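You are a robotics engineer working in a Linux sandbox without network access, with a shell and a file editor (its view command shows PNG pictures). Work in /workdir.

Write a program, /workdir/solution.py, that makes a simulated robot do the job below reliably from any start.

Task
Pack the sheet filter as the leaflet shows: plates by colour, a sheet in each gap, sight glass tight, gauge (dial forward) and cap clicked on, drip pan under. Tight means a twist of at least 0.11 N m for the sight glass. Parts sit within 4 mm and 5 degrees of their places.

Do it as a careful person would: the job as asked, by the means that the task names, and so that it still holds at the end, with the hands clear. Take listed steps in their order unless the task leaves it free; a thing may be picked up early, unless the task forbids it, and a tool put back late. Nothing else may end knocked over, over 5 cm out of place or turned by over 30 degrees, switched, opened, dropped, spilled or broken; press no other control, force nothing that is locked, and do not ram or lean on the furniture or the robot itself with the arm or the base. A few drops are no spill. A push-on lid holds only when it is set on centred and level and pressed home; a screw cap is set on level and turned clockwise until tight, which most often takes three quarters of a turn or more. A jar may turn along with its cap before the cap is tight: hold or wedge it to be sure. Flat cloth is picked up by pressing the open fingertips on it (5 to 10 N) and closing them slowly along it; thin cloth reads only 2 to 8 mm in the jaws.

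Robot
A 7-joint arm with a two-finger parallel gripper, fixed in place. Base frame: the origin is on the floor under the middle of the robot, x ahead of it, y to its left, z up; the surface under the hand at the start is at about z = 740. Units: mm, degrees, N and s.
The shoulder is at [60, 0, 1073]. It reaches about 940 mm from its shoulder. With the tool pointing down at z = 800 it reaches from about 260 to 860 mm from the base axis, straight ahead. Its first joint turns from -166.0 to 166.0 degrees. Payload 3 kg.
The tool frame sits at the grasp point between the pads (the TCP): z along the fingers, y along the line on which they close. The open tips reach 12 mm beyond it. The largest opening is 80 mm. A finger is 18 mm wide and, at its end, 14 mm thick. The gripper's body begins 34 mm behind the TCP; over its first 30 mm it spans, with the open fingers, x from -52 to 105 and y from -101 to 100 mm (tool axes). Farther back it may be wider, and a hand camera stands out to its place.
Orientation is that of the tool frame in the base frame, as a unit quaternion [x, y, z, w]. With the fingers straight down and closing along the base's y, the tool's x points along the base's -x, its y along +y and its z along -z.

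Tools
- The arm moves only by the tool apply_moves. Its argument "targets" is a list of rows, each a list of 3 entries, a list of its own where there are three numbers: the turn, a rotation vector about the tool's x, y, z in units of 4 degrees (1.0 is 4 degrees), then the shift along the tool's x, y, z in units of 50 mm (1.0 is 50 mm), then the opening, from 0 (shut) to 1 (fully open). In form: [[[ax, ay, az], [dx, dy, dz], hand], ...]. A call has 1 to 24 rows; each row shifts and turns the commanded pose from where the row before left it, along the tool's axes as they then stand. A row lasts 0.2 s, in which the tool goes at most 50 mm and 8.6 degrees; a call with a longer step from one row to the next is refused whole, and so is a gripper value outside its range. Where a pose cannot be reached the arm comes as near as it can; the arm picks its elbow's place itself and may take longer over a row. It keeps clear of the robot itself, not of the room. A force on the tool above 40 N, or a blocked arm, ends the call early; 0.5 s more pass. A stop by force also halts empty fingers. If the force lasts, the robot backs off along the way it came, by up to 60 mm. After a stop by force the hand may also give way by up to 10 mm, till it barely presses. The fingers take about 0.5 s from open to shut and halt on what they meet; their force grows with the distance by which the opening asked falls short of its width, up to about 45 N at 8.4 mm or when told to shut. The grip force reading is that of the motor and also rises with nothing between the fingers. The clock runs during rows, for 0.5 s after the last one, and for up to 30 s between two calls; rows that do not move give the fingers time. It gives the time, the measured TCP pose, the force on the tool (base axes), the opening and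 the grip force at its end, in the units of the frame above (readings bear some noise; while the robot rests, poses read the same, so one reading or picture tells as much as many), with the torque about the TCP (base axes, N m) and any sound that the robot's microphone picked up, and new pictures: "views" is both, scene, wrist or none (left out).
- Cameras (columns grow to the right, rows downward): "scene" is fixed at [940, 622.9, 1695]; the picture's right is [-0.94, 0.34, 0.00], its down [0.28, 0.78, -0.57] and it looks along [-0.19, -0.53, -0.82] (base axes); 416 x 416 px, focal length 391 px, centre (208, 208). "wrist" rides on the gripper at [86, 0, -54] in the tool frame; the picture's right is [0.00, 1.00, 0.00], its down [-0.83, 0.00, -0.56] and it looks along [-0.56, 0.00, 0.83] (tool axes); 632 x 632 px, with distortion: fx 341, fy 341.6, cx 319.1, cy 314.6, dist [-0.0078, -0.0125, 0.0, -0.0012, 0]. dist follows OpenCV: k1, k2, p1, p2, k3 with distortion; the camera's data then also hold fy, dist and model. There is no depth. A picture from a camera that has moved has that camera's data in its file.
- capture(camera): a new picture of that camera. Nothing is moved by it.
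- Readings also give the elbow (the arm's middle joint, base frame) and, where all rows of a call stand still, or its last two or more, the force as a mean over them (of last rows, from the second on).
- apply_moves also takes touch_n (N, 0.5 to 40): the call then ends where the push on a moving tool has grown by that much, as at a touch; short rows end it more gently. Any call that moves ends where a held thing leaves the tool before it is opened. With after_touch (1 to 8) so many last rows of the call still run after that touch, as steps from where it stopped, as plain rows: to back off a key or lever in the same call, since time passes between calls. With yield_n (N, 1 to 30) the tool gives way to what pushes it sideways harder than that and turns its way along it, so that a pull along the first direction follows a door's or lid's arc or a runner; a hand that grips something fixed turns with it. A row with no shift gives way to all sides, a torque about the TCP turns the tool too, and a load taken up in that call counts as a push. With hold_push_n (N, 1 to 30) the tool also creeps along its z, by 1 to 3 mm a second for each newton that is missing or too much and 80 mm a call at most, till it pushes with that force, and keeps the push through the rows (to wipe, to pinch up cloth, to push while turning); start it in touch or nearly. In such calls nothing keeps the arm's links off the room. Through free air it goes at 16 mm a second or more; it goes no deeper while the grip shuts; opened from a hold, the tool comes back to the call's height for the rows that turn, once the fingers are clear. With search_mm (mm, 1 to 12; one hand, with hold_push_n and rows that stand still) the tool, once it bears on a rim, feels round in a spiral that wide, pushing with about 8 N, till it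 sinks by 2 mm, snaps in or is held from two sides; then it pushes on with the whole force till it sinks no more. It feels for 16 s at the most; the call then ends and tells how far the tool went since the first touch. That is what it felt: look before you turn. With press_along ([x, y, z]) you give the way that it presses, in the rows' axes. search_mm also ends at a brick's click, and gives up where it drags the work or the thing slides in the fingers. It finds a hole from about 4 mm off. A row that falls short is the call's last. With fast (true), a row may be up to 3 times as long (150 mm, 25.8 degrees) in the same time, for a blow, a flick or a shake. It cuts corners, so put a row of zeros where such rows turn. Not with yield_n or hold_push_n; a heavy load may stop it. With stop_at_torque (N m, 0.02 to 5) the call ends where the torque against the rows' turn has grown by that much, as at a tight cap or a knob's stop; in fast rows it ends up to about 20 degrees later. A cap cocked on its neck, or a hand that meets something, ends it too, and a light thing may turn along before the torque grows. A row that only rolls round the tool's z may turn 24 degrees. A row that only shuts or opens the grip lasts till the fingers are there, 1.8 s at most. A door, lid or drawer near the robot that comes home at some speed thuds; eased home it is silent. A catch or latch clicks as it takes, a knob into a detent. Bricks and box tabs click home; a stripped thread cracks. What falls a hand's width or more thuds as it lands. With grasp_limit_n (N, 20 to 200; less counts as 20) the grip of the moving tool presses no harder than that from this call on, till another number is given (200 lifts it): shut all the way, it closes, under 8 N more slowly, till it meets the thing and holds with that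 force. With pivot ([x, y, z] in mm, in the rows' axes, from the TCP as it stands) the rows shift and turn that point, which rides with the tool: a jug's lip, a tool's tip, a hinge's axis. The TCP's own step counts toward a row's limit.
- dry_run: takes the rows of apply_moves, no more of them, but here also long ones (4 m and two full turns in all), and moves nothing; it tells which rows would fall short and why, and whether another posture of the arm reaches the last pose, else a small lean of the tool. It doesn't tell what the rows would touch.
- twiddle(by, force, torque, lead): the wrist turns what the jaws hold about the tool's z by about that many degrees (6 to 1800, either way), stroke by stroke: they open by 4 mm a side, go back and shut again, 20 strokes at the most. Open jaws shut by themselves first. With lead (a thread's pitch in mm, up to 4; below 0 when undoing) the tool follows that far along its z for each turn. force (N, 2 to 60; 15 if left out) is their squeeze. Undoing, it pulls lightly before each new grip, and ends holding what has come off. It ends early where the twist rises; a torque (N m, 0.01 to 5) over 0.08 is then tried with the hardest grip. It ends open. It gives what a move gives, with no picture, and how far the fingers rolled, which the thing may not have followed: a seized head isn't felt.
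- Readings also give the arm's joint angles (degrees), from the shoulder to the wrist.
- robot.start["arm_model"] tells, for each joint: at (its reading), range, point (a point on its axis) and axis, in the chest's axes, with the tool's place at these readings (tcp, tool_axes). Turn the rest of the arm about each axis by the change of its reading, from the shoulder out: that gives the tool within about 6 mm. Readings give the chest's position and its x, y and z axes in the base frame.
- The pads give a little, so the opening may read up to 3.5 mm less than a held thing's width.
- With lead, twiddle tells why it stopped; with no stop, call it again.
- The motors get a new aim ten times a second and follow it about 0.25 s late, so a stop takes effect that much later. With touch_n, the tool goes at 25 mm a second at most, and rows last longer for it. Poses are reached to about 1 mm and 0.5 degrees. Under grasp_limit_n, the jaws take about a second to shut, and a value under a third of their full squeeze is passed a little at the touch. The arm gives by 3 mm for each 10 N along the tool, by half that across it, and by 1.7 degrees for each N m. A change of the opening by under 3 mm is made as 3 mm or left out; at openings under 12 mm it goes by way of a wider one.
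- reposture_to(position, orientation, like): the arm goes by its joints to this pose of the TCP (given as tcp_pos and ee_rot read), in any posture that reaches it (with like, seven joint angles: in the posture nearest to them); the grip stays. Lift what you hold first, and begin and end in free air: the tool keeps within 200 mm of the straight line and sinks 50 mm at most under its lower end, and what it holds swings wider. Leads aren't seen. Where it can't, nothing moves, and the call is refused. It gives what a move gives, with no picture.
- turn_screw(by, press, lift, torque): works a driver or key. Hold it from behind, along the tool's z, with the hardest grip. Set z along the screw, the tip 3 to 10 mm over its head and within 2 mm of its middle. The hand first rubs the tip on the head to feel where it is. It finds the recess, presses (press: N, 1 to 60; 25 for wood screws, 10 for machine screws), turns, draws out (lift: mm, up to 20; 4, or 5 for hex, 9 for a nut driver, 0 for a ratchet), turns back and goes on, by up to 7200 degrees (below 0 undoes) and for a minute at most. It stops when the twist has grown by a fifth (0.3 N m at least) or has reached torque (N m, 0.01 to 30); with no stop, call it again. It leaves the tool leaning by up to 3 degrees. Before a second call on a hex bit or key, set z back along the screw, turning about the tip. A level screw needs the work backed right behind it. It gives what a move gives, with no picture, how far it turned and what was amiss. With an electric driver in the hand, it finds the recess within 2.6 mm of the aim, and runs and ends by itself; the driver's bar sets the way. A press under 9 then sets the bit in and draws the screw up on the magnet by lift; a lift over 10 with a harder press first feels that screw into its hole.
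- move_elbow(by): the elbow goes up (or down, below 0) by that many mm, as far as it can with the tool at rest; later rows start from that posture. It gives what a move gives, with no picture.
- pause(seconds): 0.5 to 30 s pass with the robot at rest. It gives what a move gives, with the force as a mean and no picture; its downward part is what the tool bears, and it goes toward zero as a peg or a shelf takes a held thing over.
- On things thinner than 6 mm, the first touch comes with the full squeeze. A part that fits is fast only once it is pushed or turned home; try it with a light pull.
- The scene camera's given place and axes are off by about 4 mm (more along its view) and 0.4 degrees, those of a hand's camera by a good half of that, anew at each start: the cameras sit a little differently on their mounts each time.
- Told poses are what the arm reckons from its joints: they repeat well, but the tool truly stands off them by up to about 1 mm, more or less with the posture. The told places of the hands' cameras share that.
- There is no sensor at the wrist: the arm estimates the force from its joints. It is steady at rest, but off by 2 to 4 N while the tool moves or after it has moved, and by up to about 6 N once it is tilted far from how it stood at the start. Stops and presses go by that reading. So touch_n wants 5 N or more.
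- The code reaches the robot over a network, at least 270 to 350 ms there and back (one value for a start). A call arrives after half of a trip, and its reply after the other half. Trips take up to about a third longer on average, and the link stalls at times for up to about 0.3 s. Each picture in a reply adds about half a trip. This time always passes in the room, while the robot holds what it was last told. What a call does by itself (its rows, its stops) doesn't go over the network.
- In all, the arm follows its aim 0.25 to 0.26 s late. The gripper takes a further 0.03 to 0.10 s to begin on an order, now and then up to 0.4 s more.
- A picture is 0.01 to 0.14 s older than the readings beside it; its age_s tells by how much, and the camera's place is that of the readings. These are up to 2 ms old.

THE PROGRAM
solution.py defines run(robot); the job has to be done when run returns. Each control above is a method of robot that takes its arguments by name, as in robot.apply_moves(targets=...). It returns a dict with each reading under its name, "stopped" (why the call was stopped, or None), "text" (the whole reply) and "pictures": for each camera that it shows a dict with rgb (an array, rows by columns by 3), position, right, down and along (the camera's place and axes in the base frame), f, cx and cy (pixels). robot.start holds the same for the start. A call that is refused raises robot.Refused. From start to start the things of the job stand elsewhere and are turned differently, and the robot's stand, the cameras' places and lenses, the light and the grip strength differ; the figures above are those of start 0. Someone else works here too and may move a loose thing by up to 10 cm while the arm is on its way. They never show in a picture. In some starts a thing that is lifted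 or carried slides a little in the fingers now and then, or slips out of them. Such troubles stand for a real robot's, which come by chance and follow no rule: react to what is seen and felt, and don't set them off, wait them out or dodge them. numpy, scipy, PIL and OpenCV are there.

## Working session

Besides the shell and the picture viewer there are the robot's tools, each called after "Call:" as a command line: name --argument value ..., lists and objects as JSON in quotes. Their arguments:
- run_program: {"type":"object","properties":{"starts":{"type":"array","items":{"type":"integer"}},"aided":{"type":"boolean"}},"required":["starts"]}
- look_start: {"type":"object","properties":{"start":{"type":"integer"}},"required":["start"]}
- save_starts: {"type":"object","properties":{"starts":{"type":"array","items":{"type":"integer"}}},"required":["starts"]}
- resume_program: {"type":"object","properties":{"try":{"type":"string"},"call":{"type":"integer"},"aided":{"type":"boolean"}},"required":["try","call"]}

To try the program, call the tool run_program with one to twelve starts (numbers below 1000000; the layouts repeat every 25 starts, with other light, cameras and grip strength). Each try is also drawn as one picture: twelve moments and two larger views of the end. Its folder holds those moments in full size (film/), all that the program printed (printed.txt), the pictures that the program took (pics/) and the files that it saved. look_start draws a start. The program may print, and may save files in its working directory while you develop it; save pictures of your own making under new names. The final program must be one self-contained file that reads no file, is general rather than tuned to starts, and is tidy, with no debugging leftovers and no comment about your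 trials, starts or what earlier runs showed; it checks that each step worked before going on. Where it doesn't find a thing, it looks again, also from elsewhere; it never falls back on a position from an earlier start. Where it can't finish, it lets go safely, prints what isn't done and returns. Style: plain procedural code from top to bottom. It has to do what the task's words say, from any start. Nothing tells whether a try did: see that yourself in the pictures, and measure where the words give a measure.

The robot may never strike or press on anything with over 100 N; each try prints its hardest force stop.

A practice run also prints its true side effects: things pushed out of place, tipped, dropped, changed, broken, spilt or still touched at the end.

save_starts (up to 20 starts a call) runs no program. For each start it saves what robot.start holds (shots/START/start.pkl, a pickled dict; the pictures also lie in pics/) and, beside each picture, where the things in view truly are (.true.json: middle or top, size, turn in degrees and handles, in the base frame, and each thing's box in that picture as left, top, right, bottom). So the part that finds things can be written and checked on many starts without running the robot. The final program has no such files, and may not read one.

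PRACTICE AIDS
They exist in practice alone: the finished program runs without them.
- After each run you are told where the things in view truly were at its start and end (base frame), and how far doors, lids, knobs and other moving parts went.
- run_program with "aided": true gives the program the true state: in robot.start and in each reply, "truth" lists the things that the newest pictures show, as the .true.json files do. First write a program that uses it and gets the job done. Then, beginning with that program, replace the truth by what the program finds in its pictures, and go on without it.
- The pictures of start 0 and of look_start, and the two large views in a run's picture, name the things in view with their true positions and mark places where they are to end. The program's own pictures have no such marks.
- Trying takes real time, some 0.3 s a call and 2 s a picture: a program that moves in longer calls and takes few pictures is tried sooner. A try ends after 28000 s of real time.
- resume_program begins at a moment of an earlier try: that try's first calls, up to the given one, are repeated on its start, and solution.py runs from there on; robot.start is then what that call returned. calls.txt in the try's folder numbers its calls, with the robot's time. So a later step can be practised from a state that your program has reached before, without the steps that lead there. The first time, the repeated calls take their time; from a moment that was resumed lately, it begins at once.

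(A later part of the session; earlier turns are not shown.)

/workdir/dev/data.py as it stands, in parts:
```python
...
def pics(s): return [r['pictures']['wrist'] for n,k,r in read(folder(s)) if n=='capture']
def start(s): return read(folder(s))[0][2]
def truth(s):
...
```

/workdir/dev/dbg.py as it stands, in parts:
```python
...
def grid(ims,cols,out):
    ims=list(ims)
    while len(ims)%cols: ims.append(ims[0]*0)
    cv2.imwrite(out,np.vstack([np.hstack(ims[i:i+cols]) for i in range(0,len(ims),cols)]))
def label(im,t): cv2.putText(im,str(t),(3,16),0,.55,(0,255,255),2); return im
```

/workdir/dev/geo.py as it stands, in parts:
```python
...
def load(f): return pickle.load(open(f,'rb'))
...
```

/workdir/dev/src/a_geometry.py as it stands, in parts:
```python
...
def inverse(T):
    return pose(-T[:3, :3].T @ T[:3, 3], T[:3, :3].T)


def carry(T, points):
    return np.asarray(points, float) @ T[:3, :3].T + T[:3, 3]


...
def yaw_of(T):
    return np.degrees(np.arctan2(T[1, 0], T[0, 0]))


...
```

```bash
cd /workdir; cat dev/harness.py dev/rec.py dev/data.py dev/dbg.py dev/mont.py; cat /tmp/t.py; cat /tmp/bash_jobs.1000/c9b68403758c/stdout | tail -30; cat solution.py | head -80; ls runs shots | head -80
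```

```text
import sys,os,pickle,time
sys.path.insert(0,'/workdir/dev')
from main import *
from rec import Rec
import data
def seeded(robot):
    robot=Rec(robot); s=int(os.getcwd().split('start')[-1].split('_')[0])%25
    F=pickle.load(open('/workdir/dev/frames2.pkl','rb'))[s]; G=pickle.load(open('/workdir/dev/gt.pkl','rb'))[s]; st=data.start(s)
    job=dict(robot=robot,reply=robot.start,arm=make_arm(st),things={},floor=740,held=None,hand=1.0,correction=F[1])
    job['mount']=inverse(pose(st['tcp_pos'],Rotation.from_quat(st['ee_rot']).as_matrix()))@make_view(st['pictures']['wrist'])['told']
    job['aim']=tool_pose(job)
    for n,T in G.items(): job['things'][n]=(dict(fil=FILTER,red=PLATES['red'],blu=PLATES['blue'],she=SHEET,pan=PAN,gau=GAUGE,gla=GLASS,cap=CAP)[n[:3]],T)
    tr=data.truth(s)
    for t in tr.get('leaflet',[]): job['things']['leaflet']=(make_shape([(None,box(-210,210,-96,96,0,265))],50),flat(*t['centre'][:2],740,t['yaw']))
    for i,t in enumerate(tr.get('oak stave',[])): job['things'][f'stave{i}']=(make_shape([(None,box(-14,14,-5,5,0,110))],50),flat(*t['centre'][:2],740,t['yaw']))
    return job
def grip_pose(point, pointing, closing):
    y, z = unit(closing), unit(pointing)
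    return pose(point, np.c_[np.cross(y, z), y, z])
def err(job,goal,tag=''):
    d=inverse(goal)@tool_pose(job); print(tag,d[:3,3].round(2),rotation_vector(d[:3,:3]).round(2),job['reply']['ft_force'],job['reply']['stopped'],width(job))
import pickle,time
class Rec:
    def __init__(s,robot):
        s.r=robot; s.start=robot.start; s.Refused=robot.Refused; s.n=0; s.f=open('log.pkl','wb'); pickle.dump(('start',{},robot.start),s.f); s.t0=time.time(); s.txt=open('log.txt','w')
    def __getattr__(s,name):
        def call(**kw):
            try: r=getattr(s.r,name)(**kw)
            except s.Refused as e:
                print('   refused',name,e,file=s.txt,flush=True); pickle.dump((name,kw,str(e)),s.f); raise
            s.n+=1; pickle.dump((name,kw,r),s.f); s.f.flush()
            if name!='capture':
                extra=[l for l in r['text'].split('\n') if not l.startswith(('t:','tcp_pos','ee_rot','ft_force','wrist_torque','grip_width','grasp_force','joint a','elbow','chest','joints allow'))]
                print(f"  [{s.n}] {r.get('t')} {name[:5]} n{len(kw.get('targets',[]))}",{k:v for k,v in kw.items() if k not in('targets','position','orientation','like')} or '',r.get('tcp_pos'),'F',r.get('ft_force'),'w',r.get('grip_width'),r.get('grasp_force'),'q',[round(x) for x in r.get('joint angles',[])],*extra,file=s.txt,flush=True)
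            else: print(f"  [{s.n}] capture {kw['camera']}",file=s.txt,flush=True)
            return r
        return call
def read(path):
    out=[]
    with open(path+'/log.pkl','rb') as f:
        while True:
            try: out.append(pickle.load(f))
            except EOFError: return out
import glob,pickle,json,sys
sys.path.insert(0,'/workdir/dev')
from rec import read
def folder(s): return [f for f in sorted(glob.glob(f'/workdir/runs/00[789]_start{s}'))][-1]
def pics(s): return [r['pictures']['wrist'] for n,k,r in read(folder(s)) if n=='capture']
def start(s): return read(folder(s))[0][2]
def truth(s):
    tr={}
    for c in ('scene','wrist'):
        L={}
        for t in json.load(open(f'/workdir/shots/{s}/pics/000_{c}.true.json'))['things']: L.setdefault(t['name'],[]).append(t)
        for k,v in L.items():
            if len(v)>len(tr.get(k,[])): tr[k]=v
    return tr
import sys; sys.path.insert(0,'/workdir/dev')
from main import *
from data import *
def views_of(s,corr=np.eye(4)):
    st=start(s); tool=pose(st['tcp_pos'],Rotation.from_quat(st['ee_rot']).as_matrix()); mount=inverse(tool)@make_view(st['pictures']['wrist'])['told']
    out=[]
    for p in pics(s):
        v=make_view(p,corr); v['tool']=v['told']@inverse(mount); v['blind']=[(finger_shape(80),v['tool'])]; v['rgb']=p['rgb']; out.append(v)
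    return out
def draw(v,items,s=1,crop=None,colour=(0,255,0)):
    im=v['rgb'] if 'rgb' in v else np.clip(v['image'],0,255).astype(np.uint8)
    im=cv2.resize(np.ascontiguousarray(im[:,:,::-1]),None,fx=s,fy=s,interpolation=cv2.INTER_CUBIC); al=[]
    for it in items:
        P,_=outline(v,*it,[i for i in items if i is not it]); uv=project(v,P); al.append(uv)
        for u in (uv+.5)*s-.5: cv2.circle(im,tuple((u*16).astype(int)),12 if s>1.5 else 6,colour,-1,cv2.LINE_AA,4)
    if crop is not None:
        c=((project(v,np.array(crop[0],float))+.5)*s).astype(int); h=crop[1]//2
        im=cv2.getRectSubPix(im,(2*h,2*h),(float(c[0]),float(c[1])))
    return im
def grid(ims,cols,out):
    ims=list(ims)
    while len(ims)%cols: ims.append(ims[0]*0)
    cv2.imwrite(out,np.vstack([np.hstack(ims[i:i+cols]) for i in range(0,len(ims),cols)]))
def label(im,t): cv2.putText(im,str(t),(3,16),0,.55,(0,255,255),2); return im
import sys,pickle,cv2,numpy as np
# usage: mont.py out cols size files...
out,cols,sz=sys.argv[1],int(sys.argv[2]),int(sys.argv[3])
ims=[]
for f in sys.argv[4:]:
    im=pickle.load(open(f,'rb'))['rgb'][:,:,::-1] if f.endswith('pkl') else cv2.imread(f)
    im=cv2.resize(np.ascontiguousarray(im),(sz,sz*im.shape[0]//im.shape[1]),interpolation=cv2.INTER_CUBIC if sz>im.shape[1] else cv2.INTER_AREA)
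    cv2.putText(im,'/'.join(f.split('/')[-3:])[-34:],(3,14),0,0.45,(0,255,255),1); ims.append(im)
while len(ims)%cols: ims.append(ims[0]*0)
cv2.imwrite(out,np.vstack([np.hstack(ims[i:i+cols]) for i in range(0,len(ims),cols)]))
import sys,time; sys.path.insert(0,'/workdir/dev')
from dbg import *
from multiprocessing import Pool
F=pickle.load(open('dev/frames2.pkl','rb'))
names=dict(leaflet='leaflet',board='fittings board',red='inlet plate',blue='outlet plate',sheet='filter sheet',pan='drip pan',cap='vent cap',gauge='pressure gauge',glass='sight glass',rack='x')
def one(s):
    cv2.setNumThreads(1)
    T,c=F[s]; V=views_of(s,c); tr=truth(s); th={'filter':(FILTER,T)}; out=[]
    for k,n in (('leaflet',1),('rack',1),('red',2),('blue',2),('sheet',5),('pan',1),('cap',1),('gauge',1),('glass',1),('board',1)):
        t=time.time(); K=KINDS[k]; inlet=k in('red','blue','sheet')
        vs=[V[0],V[1],V[2],V[3]] if inlet else V[4:] if k!='leaflet' else V[:5]
        R=search(vs,K['shape'],K['rests'],carry(T,(-280,0,0) if inlet else (330 if k!='rack' else 520,0,0)),330,list(th.values()),K['play'],8+4*n)
        got=[]
        for q,P in R:
            m=carry(P,K['shape']['middle'])
            if all(np.linalg.norm(m-g[1])>25 for g in got): got.append((q,m,P))
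        for i,g in enumerate(got[:n]): th[k+str(i)]=(K['shape'],g[2])
        e=[min([np.linalg.norm(g[1]-x['centre']) for x in tr.get(names[k],[])],default=-1) for g in got[:n]]
        out.append(f"{k} {'/'.join('%.2f'%g[0] for g in got[:n+1])} e{max(e,default=-2):.0f} {time.time()-t:.0f}s")
    return s,out,{k:v[1] for k,v in th.items()}
if __name__=='__main__':
    A={}
    with Pool(2) as p:
        for s,out,th in p.imap(one,range(25)): print(s,' | '.join(out),flush=True); A[s]=th
    pickle.dump(A,open('dev/found.pkl','wb'))
0 leaflet 0.68/0.29 e1 3s | rack 0.27/0.10 e-1 1s | red 0.55/0.39/0.19 e1 2s | blue 0.66/0.61/0.23 e1 2s | sheet 0.68/0.64/0.61/0.60/0.53/0.40 e1 7s | pan 0.76/0.52 e1 6s | cap 0.40 e2 0s | gauge 0.50/0.34 e0 9s | glass 0.58/0.52 e390 14s | board 0.16/0.15 e-1 1s
1 leaflet 0.42/0.41 e5 3s | rack 0.48/0.28 e-1 1s | red 0.63/0.57/0.25 e1 2s | blue 0.62/0.60/0.25 e1 2s | sheet 0.69/0.65/0.61/0.55/0.55/0.36 e1 8s | pan 0.76/0.70 e1 6s | cap 0.49 e2 0s | gauge 0.38/0.35 e28 11s | glass 0.54/0.00 e2 14s | board 0.56/0.27 e-1 1s
2 leaflet 0.73/0.41 e-1 4s | rack 0.43/0.26 e-1 1s | red 0.57/0.41/0.18 e1 2s | blue 0.61/0.50/0.29 e2 2s | sheet 0.66/0.55/0.53/0.46/0.37/0.34 e3 6s | pan 0.79/0.74 e1 6s | cap 0.35 e2 0s | gauge 0.42/0.35 e234 7s | glass 0.41/0.00 e230 14s | board 0.24/0.24 e-1 1s
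3 leaflet 0.59/0.40 e-1 3s | rack 0.29/0.29 e-1 1s | red 0.63/0.38/0.20 e1 2s | blue 0.73/0.41/0.37 e3 2s | sheet 0.77/0.72/0.64/0.61/0.52/0.44 e43 7s | pan 0.63/0.61 e1 6s | cap 0.53 e1 0s | gauge 0.27/0.26 e294 9s | glass 0.41/0.37 e318 15s | board 0.28/0.24 e-1 2s
4 leaflet 0.50/0.38 e-1 3s | rack 0.32/0.31 e-1 1s | red 0.63/0.43/0.27 e1 2s | blue 0.74/0.71/0.34 e1 2s | sheet 0.75/0.68/0.66/0.58/0.45/0.44 e42 6s | pan 0.76/0.70 e1 5s | cap 0.54 e2 0s | gauge 0.68/0.48 e1 9s | glass 0.51/0.50 e1 14s | board 0.45/0.44 e-1 2s
5 leaflet 0.73/0.38 e-1 3s | rack 0.20/0.18 e-1 0s | red 0.56/0.23 e37 2s | blue 0.66/0.64/0.18 e1 2s | sheet 0.71/0.62/0.61/0.59/0.58/0.50 e1 7s | pan 0.77/0.70 e2 5s | cap 0.32 e2 0s | gauge 0.52/0.40 e417 9s | glass 0.47/0.38 e380 13s | board 0.22/0.15 e-1 1s
6 leaflet 0.67/0.34 e-1 3s | rack 0.32/0.28 e-1 1s | red 0.54/0.48/0.22 e1 2s | blue 0.71/0.65 e1 2s | sheet 0.75/0.69/0.69/0.66/0.64/0.28 e1 7s | pan 0.73/0.72 e1 7s | cap 0.56 e2 0s | gauge 0.62/0.33 e1 9s | glass 0.66/0.00 e358 17s | board 0.35/0.22 e-1 2s
7 leaflet 0.38/0.38 e-1 3s | rack 0.03/0.02 e-1 1s | red 0.55/0.38/0.16 e1 2s | blue 0.75/0.54 e1 2s | sheet 0.79/0.68/0.64/0.50/0.46/0.35 e1 6s | pan 0.74/0.58 e1 5s | cap 0.39 e1 0s | gauge 0.60/0.37 e1 9s | glass 0.49/0.44 e368 14s | board 0.30/0.17 e-1 1s
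8 leaflet 0.54/0.41 e1 3s | rack 0.37/0.27 e-1 1s | red 0.57/0.24/0.17 e40 2s | blue 0.49/0.37/0.17 e11 2s | sheet 0.64/0.56/0.55/0.50/0.49/0.42 e29 5s | pan 0.65/0.47 e1 6s | cap 0.48 e2 0s | gauge 0.54/0.23 e3 9s | glass 0.71/0.00 e335 14s | board 0.34/0.21 e-1 1s
9 leaflet 0.67/0.36 e-1 4s | rack 0.42/0.32 e-1 1s | red 0.57/0.53/0.16 e1 2s | blue 0.61/0.59/0.28 e0 2s | sheet 0.73/0.56/0.48/0.43/0.38/0.37 e30 7s | pan 0.79/0.71 e0 6s | cap 0.00 e238 0s | gauge 0.41/0.34 e353 6s | glass 0.00/0.00 e276 15s | board 0.18/0.17 e229 1s
10 leaflet 0.36/0.35 e76 3s | rack 0.32/0.30 e-1 1s | red 0.80/0.60/0.36 e1 2s | blue 0.42/0.35/0.10 e2 1s | sheet 0.69/0.55/0.52/0.47/0.44 e7 7s | pan 0.74/0.73 e412 6s | cap 0.51 e2 0s | gauge 0.74/0.60 e422 9s | glass 0.66/0.58 e382 13s | board 0.35/0.25 e-1 1s
11 leaflet 0.33/0.31 e11 3s | rack 0.20/0.14 e-1 1s | red 0.67/0.45/0.21 e0 2s | blue 0.67/0.62/0.19 e0 2s | sheet 0.66/0.65/0.64/0.55/0.38/0.25 e6 7s | pan 0.80/0.41 e0 5s | cap 0.40 e2 0s | gauge 0.58/0.34 e4 10s | glass 0.52/0.51 e357 14s | board 0.43/0.24 e-1 1s
12 leaflet 0.47/0.38 e1 3s | rack 0.19/0.18 e-1 1s | red 0.71/0.45/0.31 e1 1s | blue 0.76/0.59/0.19 e1 2s | sheet 0.60/0.45/0.44/0.44/0.36/0.35 e28 7s | pan 0.72/0.35 e1 5s | cap 0.49 e2 0s | gauge 0.61/0.20 e1 11s | glass 0.38/0.34 e414 13s | board 0.30/0.21 e-1 1s
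13 leaflet 0.45/0.30 e10 3s | rack 0.42/0.38 e-1 2s | red 0.48/0.44/0.18 e1 2s | blue 0.73/0.64/0.26 e1 2s | sheet 0.54/0.52/0.52/0.46/0.44/0.37 e16 6s | pan 0.72/0.65 e1 4s | cap 0.49 e1 0s | gauge 0.66/0.34 e2 10s | glass 0.49/0.00 e325 10s | board 0.28/0.00 e-1 2s
14 leaflet 0.49/0.40 e-1 4s | rack 0.24/0.23 e-1 1s | red 0.59/0.22 e29 2s | blue 0.70/0.68/0.18 e1 2s | sheet 0.79/0.63/0.60/0.52/0.47/0.43 e18 6s | pan 0.75/0.45 e1 6s | cap 0.48 e1 0s | gauge 0.52/0.40 e3 10s | glass 0.44/0.00 e2 15s | board 0.50/0.22 e-1 2s
15 leaflet 0.70/0.35 e1 3s | rack 0.35/0.30 e-1 1s | red 0.58/0.23/0.14 e27 1s | blue 0.72/0.70/0.18 e1 2s | sheet 0.69/0.64/0.63/0.61/0.55/0.31 e2 6s | pan 0.72/0.62 e1 6s | cap 0.58 e2 0s | gauge 0.44/0.22 e352 10s | glass 0.67/0.55 e335 14s | board 0.30/0.29 e228 2s
16 leaflet 0.45/0.42 e7 4s | rack 0.15/0.10 e-1 1s | red 0.63/0.50/0.22 e1 2s | blue 0.64/0.55 e1 2s | sheet 0.58/0.57/0.57/0.57/0.52/0.33 e27 7s | pan 0.76/0.70 e1 7s | cap 0.37 e1 0s | gauge 0.30/0.29 e323 10s | glass 0.52/0.00 e1 16s | board 0.15/0.15 e80 1s
17 leaflet 0.71/0.34 e1 3s | rack 0.28/0.25 e-1 1s | red 0.62/0.20/0.16 e25 1s | blue 0.71/0.66/0.14 e0 2s | sheet 0.65/0.63/0.57/0.54/0.50/0.49 e50 6s | pan 0.73/0.49 e1 5s | cap 0.52 e2 0s | gauge 0.39/0.33 e327 10s | glass 0.70/0.55 e292 14s | board 0.31/0.30 e-1 2s
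18 leaflet 0.48/0.36 e5 3s | rack 0.20/0.20 e-1 1s | red 0.70/0.56/0.28 e2 1s | blue 0.76/0.58 e1 2s | sheet 0.63/0.62/0.61/0.60/0.60/0.43 e1 8s | pan 0.72/0.70 e263 7s | cap 0.44 e2 0s | gauge 0.54/0.00 e1 10s | glass 0.47/0.00 e1 17s | board 0.23/0.21 e-1 1s
19 leaflet 0.35/0.30 e190 4s | rack 0.35/0.28 e-1 1s | red 0.63/0.36/0.36 e34 2s | blue 0.62/0.57/0.21 e1 2s | sheet 0.73/0.68/0.59/0.58/0.54/0.47 e26 6s | pan 0.72/0.49 e1 7s | cap 0.40 e1 0s | gauge 0.71/0.39 e2 10s | glass 0.65/0.42 e334 19s | board 0.38/0.30 e-1 1s
20 leaflet 0.65/0.34 e-1 4s | rack 0.43/0.32 e-1 2s | red 0.48/0.44 e2 2s | blue 0.71/0.56/0.27 e1 2s | sheet 0.60/0.57/0.56/0.55/0.54/0.53 e66 7s | pan 0.78/0.67 e1 5s | cap 0.50 e1 0s | gauge 0.31/0.31 e390 6s | glass 0.00/0.00 e295 15s | board 0.35/0.28 e-1 3s
21 leaflet 0.60/0.38 e-1 3s | rack 0.30/0.28 e-1 1s | red 0.55/0.19/0.15 e25 1s | blue 0.70/0.68/0.21 e1 2s | sheet 0.80/0.54/0.53/0.48/0.47 e3 6s | pan 0.72/0.61 e1 5s | cap 0.57 e1 0s | gauge 0.54/0.43 e2 10s | glass 0.54/0.39 e344 13s | board 0.33/0.29 e-1 2s
22 leaflet 0.63/0.33 e-1 3s | rack 0.16/0.14 e-1 1s | red 0.57/0.23/0.16 e31 1s | blue 0.69/0.68/0.20 e1 2s | sheet 0.71/0.67/0.63/0.45/0.40/0.34 e19 7s | pan 0.69/0.65 e1 6s | cap 0.44 e1 0s | gauge 0.30/0.30 e252 9s | glass 0.47/0.45 e344 14s | board 0.14/0.14 e-1 1s
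23 leaflet 0.43/0.42 e-1 4s | rack 0.42/0.27 e-1 1s | red 0.54/0.48/0.24 e1 2s | blue 0.65/0.64/0.29 e1 2s | sheet 0.64/0.63/0.61/0.56/0.51/0.20 e1 10s | pan 0.75/0.68 e317 7s | cap 0.20 e6 0s | gauge 0.71/0.33 e2 7s | glass 0.00/0.00 e378 19s | board 0.24/0.09 e-1 2s
24 leaflet 0.37/0.37 e-1 3s | rack 0.20/0.09 e-1 0s | red 0.53/0.41/0.15 e1 2s | blue 0.69/0.69 e1 2s | sheet 0.73/0.66/0.50/0.37/0.36 e3 6s | pan 0.73/0.50 e1 7s | cap 0.33 e2 0s | gauge 0.55/0.35 e1 9s | glass 0.43/0.42 e376 19s | board 0.12/0.10 e-1 1s
import sys; sys.path.insert(0,'/workdir/dev')
from harness import *
def run(robot):
    job=seeded(robot); robot=job['robot']; job['floor']=1005; job['things']={}
    v=make_view(robot.start['pictures']['scene']); c=v['eye'][:3,3]; print(c,v['eye'][:3,2])
    for p,z,y in (((650,250,1150),-Z,Y),((650,250,1150),-Z,X),((650,250,1150),-Z,-X),((800,400,1200),unit((1,0,-1)),Y),((600,450,1250),unit((0,1,-.3)),-X),((800,0,1150),-Z,Y),((500,500,1150),-Z,Y),((500,500,1150),-Z,-Y)):
        P=grip_pose(p,z,y); c,j=rate_paths(job,[[P]],80)
        if np.isfinite(c[0]): travel(job,P,j[0]); robot.capture(camera='scene')
runs:
002_start1
004_start2
005_start2
006_start9
007_start0
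007_start1
007_start7
008_start10
008_start11
008_start12
008_start13
008_start2
008_start3
008_start4
008_start5
008_start6
008_start8
008_start9
009_start14
009_start15
009_start16
009_start17
009_start18
009_start19
009_start20
009_start21
009_start22
009_start23
009_start24
010_start4
011_start4
012_start4
013_start4
014_start4
015_start0

shots:
0
1
10
11
12
13
14
15
16
17
18
19
2
20
21
22
23
24
3
4
5
6
7
8
9
```

View /workdir/start0/pics/000_scene.png

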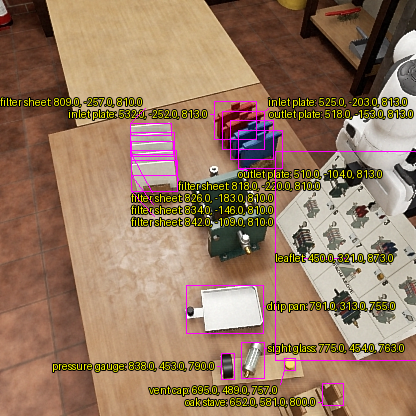

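```bash
cd /workdir; cat > /tmp/v.py <<'E'
import sys; sys.path.insert(0,'/workdir/dev')
from dbg import *
ims=[]
for s in map(int,sys.argv[1:]):
    P=pics(s)
    for k in (0,3,4,5): ims.append(label(cv2.resize(np.ascontiguousarray(P[k]['rgb'][:,:,::-1]),(480,480),interpolation=cv2.INTER_AREA),f'{s}:{k}'))
grid(ims,4,'view/a.png')
E
python3 /tmp/v.py 0 9 14
```

```text
(no output)
```

View /workdir/view/a.png

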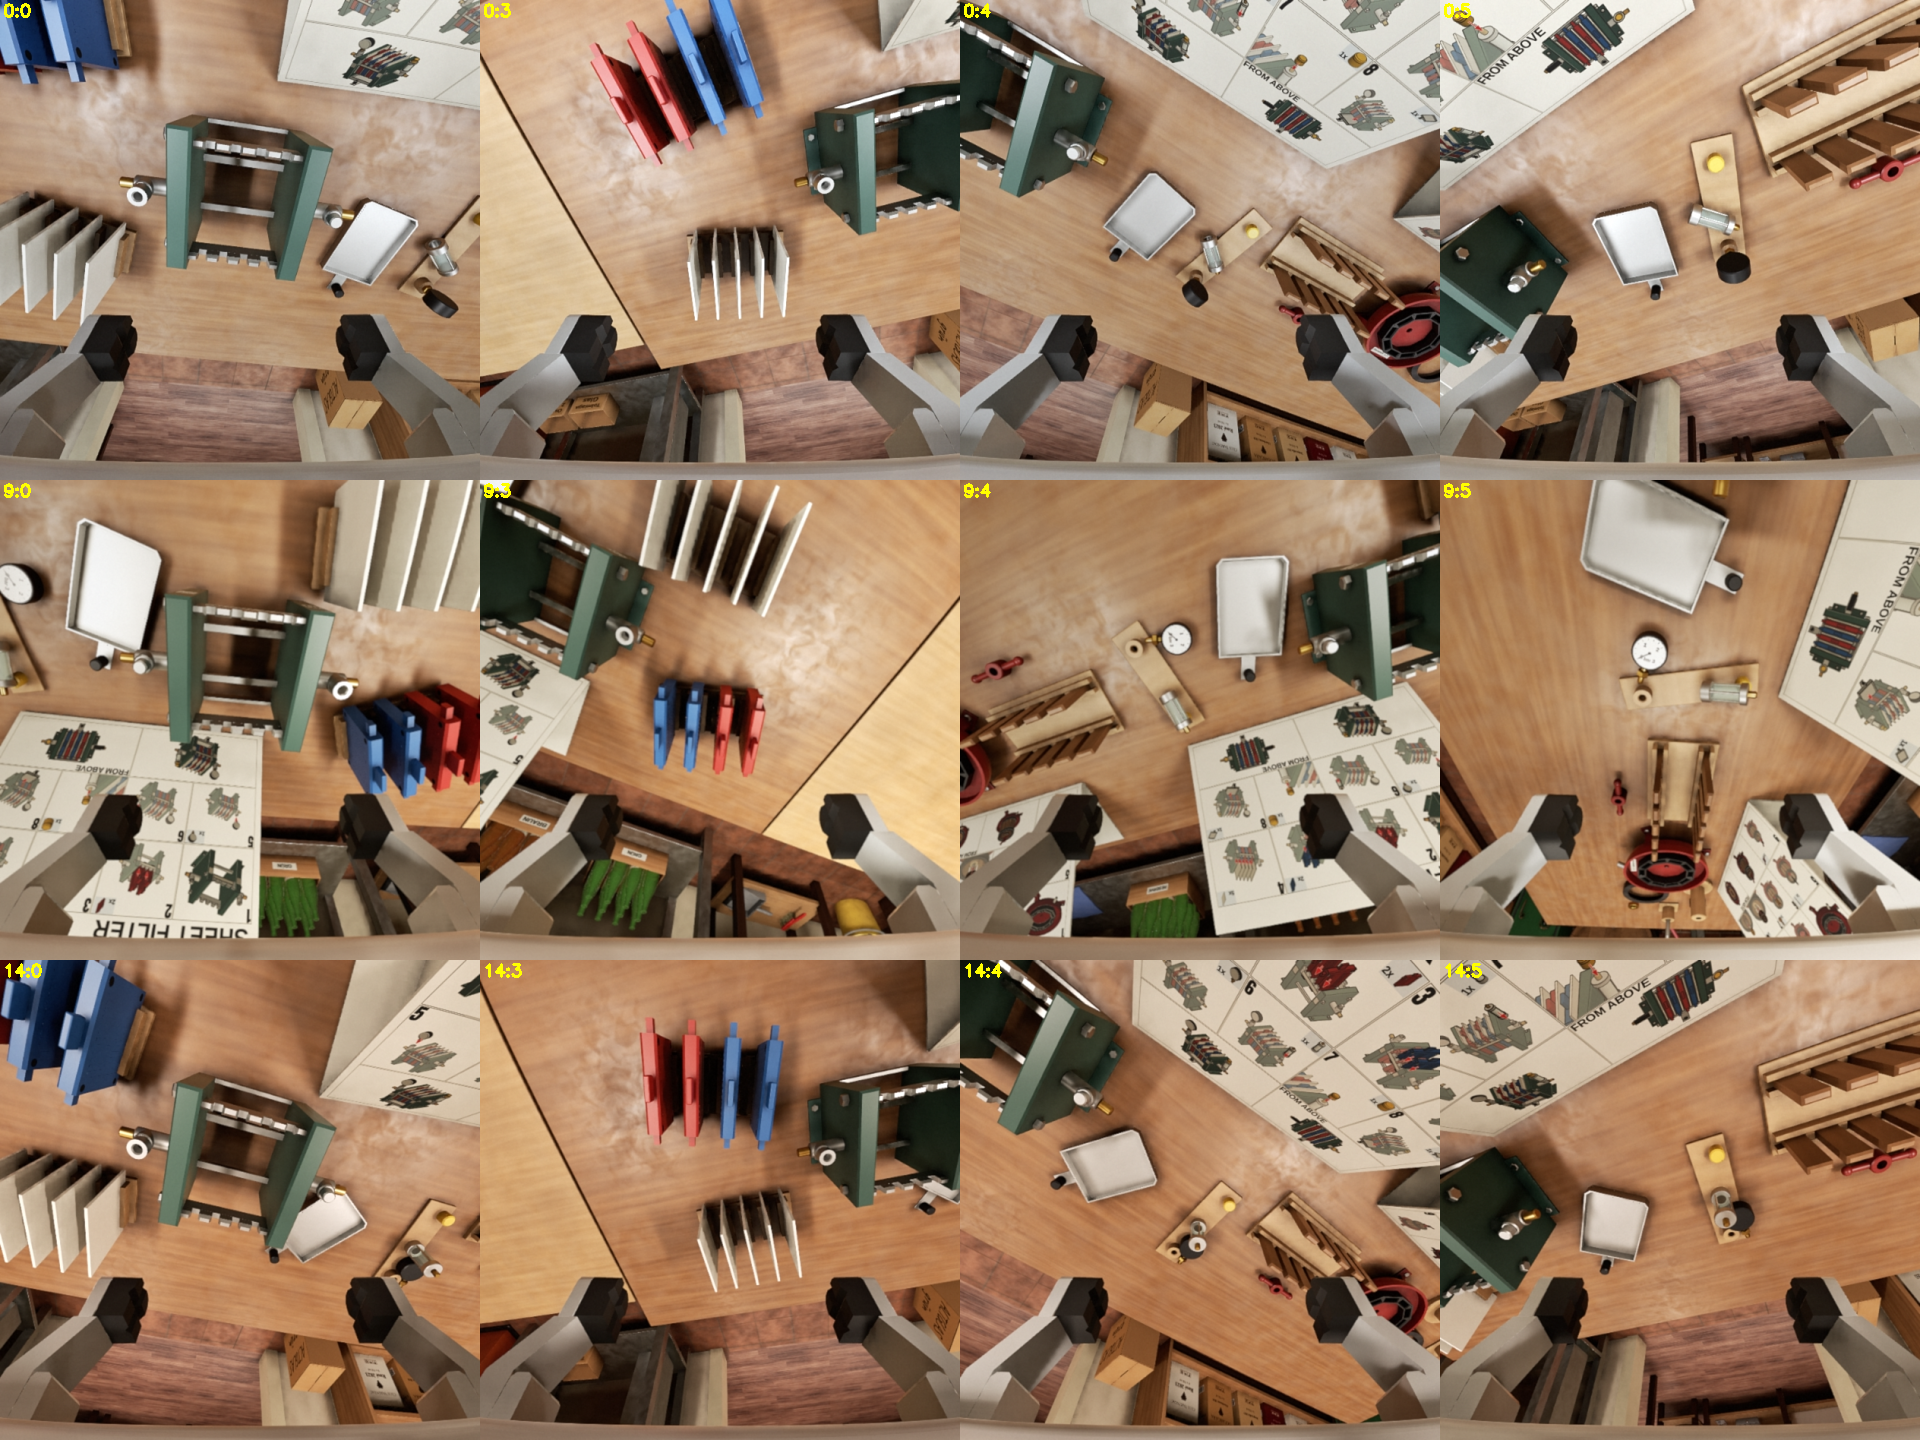

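```bash
cd /workdir; cat > /tmp/a.py <<'E'
import sys; sys.path.insert(0,'/workdir/dev')
from dbg import *
F=pickle.load(open('dev/frames2.pkl','rb')); G=pickle.load(open('dev/gt.pkl','rb')); A=pickle.load(open('dev/found.pkl','rb'))
for s in range(25):
    T=F[s][0]; st=start(s); p=T[:3,3]; I=inverse(T); tr=truth(s)
    rows=lambda k:np.mean([carry(I,t['centre']) for n in k for t in tr.get(n,[])],0)[:2].round()
    print(s,p[:2].round(),'bear',round(np.degrees(np.arctan2(p[1],p[0]-60))),'yaw',round(yaw_of(T)),'tcp',np.round(st['tcp_pos']),'sh',carry(I,(60,0,0))[:2].round(),'pl',rows(['inlet plate','outlet plate']),'shs',rows(['filter sheet']),'rack',carry(I,A[s]['rack0'][:3,3])[:2].round(),'leaf',carry(I,A[s]['leaflet0'][:3,3])[:2].round(),round(yaw_of(I@A[s]['leaflet0'])))
E
python3 /tmp/a.py
```

```text
0 [688.  85.] bear 8 yaw 90 tcp [ 470.  266. 1045.] sh [-86. 628.] pl [-263.  167.] shs [-268. -138.] rack [576.  -7.] leaf [237. 239.] 2
1 [639. -65.] bear -6 yaw 90 tcp [ 454.  -25. 1078.] sh [ 65. 579.] pl [-278.  128.] shs [-234. -108.] rack [579.  -2.] leaf [170. 216.] 3
2 [662.  66.] bear 6 yaw -90 tcp [ 377.  398. 1126.] sh [  65. -602.] pl [-216.  132.] shs [-139. -176.] rack [582.  -3.] leaf [236. 243.] 0
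3 [538. 135.] bear 16 yaw 90 tcp [ 311. -228. 1077.] sh [-135.  478.] pl [-267.  112.] shs [-302. -101.] rack [639.  -8.] leaf [248. 231.] 1
4 [588. 135.] bear 14 yaw 90 tcp [ 466. -132. 1044.] sh [-135.  528.] pl [-225.  150.] shs [-200. -175.] rack [577.  -7.] leaf [207. 238.] -1
5 [ 546. -285.] bear -30 yaw 45 tcp [ 166. -365. 1133.] sh [-143.  545.] pl [-243.  140.] shs [-193. -159.] rack [630. -28.] leaf [137. 219.] 5
6 [537.  85.] bear 10 yaw 90 tcp [ 475. -250. 1135.] sh [-85. 477.] pl [-275.  161.] shs [-177. -127.] rack [587.  -7.] leaf [189. 216.] -6
7 [ 582. -250.] bear -26 yaw 45 tcp [ 235. -460. 1118.] sh [-193.  545.] pl [-250.  110.] shs [-232. -132.] rack [617. 268.] leaf [149. 228.] 4
8 [639. 136.] bear 13 yaw 90 tcp [ 367.  318. 1049.] sh [-136.  579.] pl [-242.  115.] shs [-138. -222.] rack [622.  -3.] leaf [267. 238.] 179
9 [662.  65.] bear 6 yaw -90 tcp [ 504.  -69. 1047.] sh [  65. -602.] pl [-277.   98.] shs [-175. -152.] rack [580.  -4.] leaf [160. 242.] -1
10 [588. 135.] bear 14 yaw 90 tcp [ 476.   14. 1113.] sh [-135.  528.] pl [-154.  205.] shs [-283. -103.] rack [576.  -7.] leaf [266. 233.] -174
11 [ 617. -356.] bear -33 yaw 45 tcp [ 360. -100. 1090.] sh [-142.  646.] pl [-222.  138.] shs [-195. -114.] rack [587. -40.] leaf [162. 216.] 4
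12 [ 476. -427.] bear -46 yaw 45 tcp [ 339. -166. 1072.] sh [  7. 596.] pl [-274.  177.] shs [-209. -158.] rack [616.  13.] leaf [211. 214.] -178
13 [539. 235.] bear 26 yaw 90 tcp [ 330.  369. 1103.] sh [-236.  478.] pl [-295.  123.] shs [-196. -129.] rack [621.  -2.] leaf [152. 250.] 2
14 [ 546. -285.] bear -30 yaw 45 tcp [ 306. -225. 1145.] sh [-143.  545.] pl [-251.  113.] shs [-242. -153.] rack [610.   5.] leaf [290. 214.] 6
15 [638.  36.] bear 4 yaw 90 tcp [ 439.  207. 1051.] sh [-35. 578.] pl [-247.   99.] shs [-188. -152.] rack [663.  -3.] leaf [195. 233.] 2
16 [ 587. -115.] bear -12 yaw 90 tcp [ 450.    8. 1053.] sh [115. 528.] pl [-249.  164.] shs [-304. -120.] rack [548.  -8.] leaf [268. 213.] 1
17 [638.  35.] bear 3 yaw 90 tcp [ 392.  390. 1099.] sh [-35. 578.] pl [-250.  127.] shs [-212. -196.] rack [576.  -7.] leaf [211. 239.] 1
18 [ 475. -356.] bear -41 yaw 45 tcp [ 376.  -95. 1116.] sh [-42. 545.] pl [-294.  136.] shs [-171. -135.] rack [628. -26.] leaf [123. 228.] -1
19 [688. 135.] bear 12 yaw 90 tcp [ 367.  369. 1122.] sh [-135.  628.] pl [-170.  197.] shs [-321.    4.] rack [575.  -1.] leaf [438. 254.] 27
20 [661. -35.] bear -3 yaw -90 tcp [ 453.  306. 1096.] sh [ -35. -601.] pl [-278.  115.] shs [-227. -189.] rack [584.  -3.] leaf [168. 246.] 0
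21 [588.  34.] bear 4 yaw 90 tcp [ 413. -285. 1051.] sh [-36. 528.] pl [-229.  115.] shs [-261.  -99.] rack [662.  -2.] leaf [246. 250.] 2
22 [ 546. -427.] bear -41 yaw 45 tcp [ 115. -355. 1042.] sh [-42. 645.] pl [-219.  114.] shs [-284.  -41.] rack [616.  13.] leaf [227. 229.] -1
23 [ 662. -134.] bear -13 yaw -90 tcp [ 436.  290. 1047.] sh [-134. -602.] pl [-262.  170.] shs [-214.  -79.] rack [582.  -3.] leaf [356. 235.] -179
24 [538. 236.] bear 26 yaw 90 tcp [ 411.  -91. 1088.] sh [-235.  478.] pl [-291.  119.] shs [-268.  -84.] rack [680.  -1.] leaf [358. 309.] 89
```

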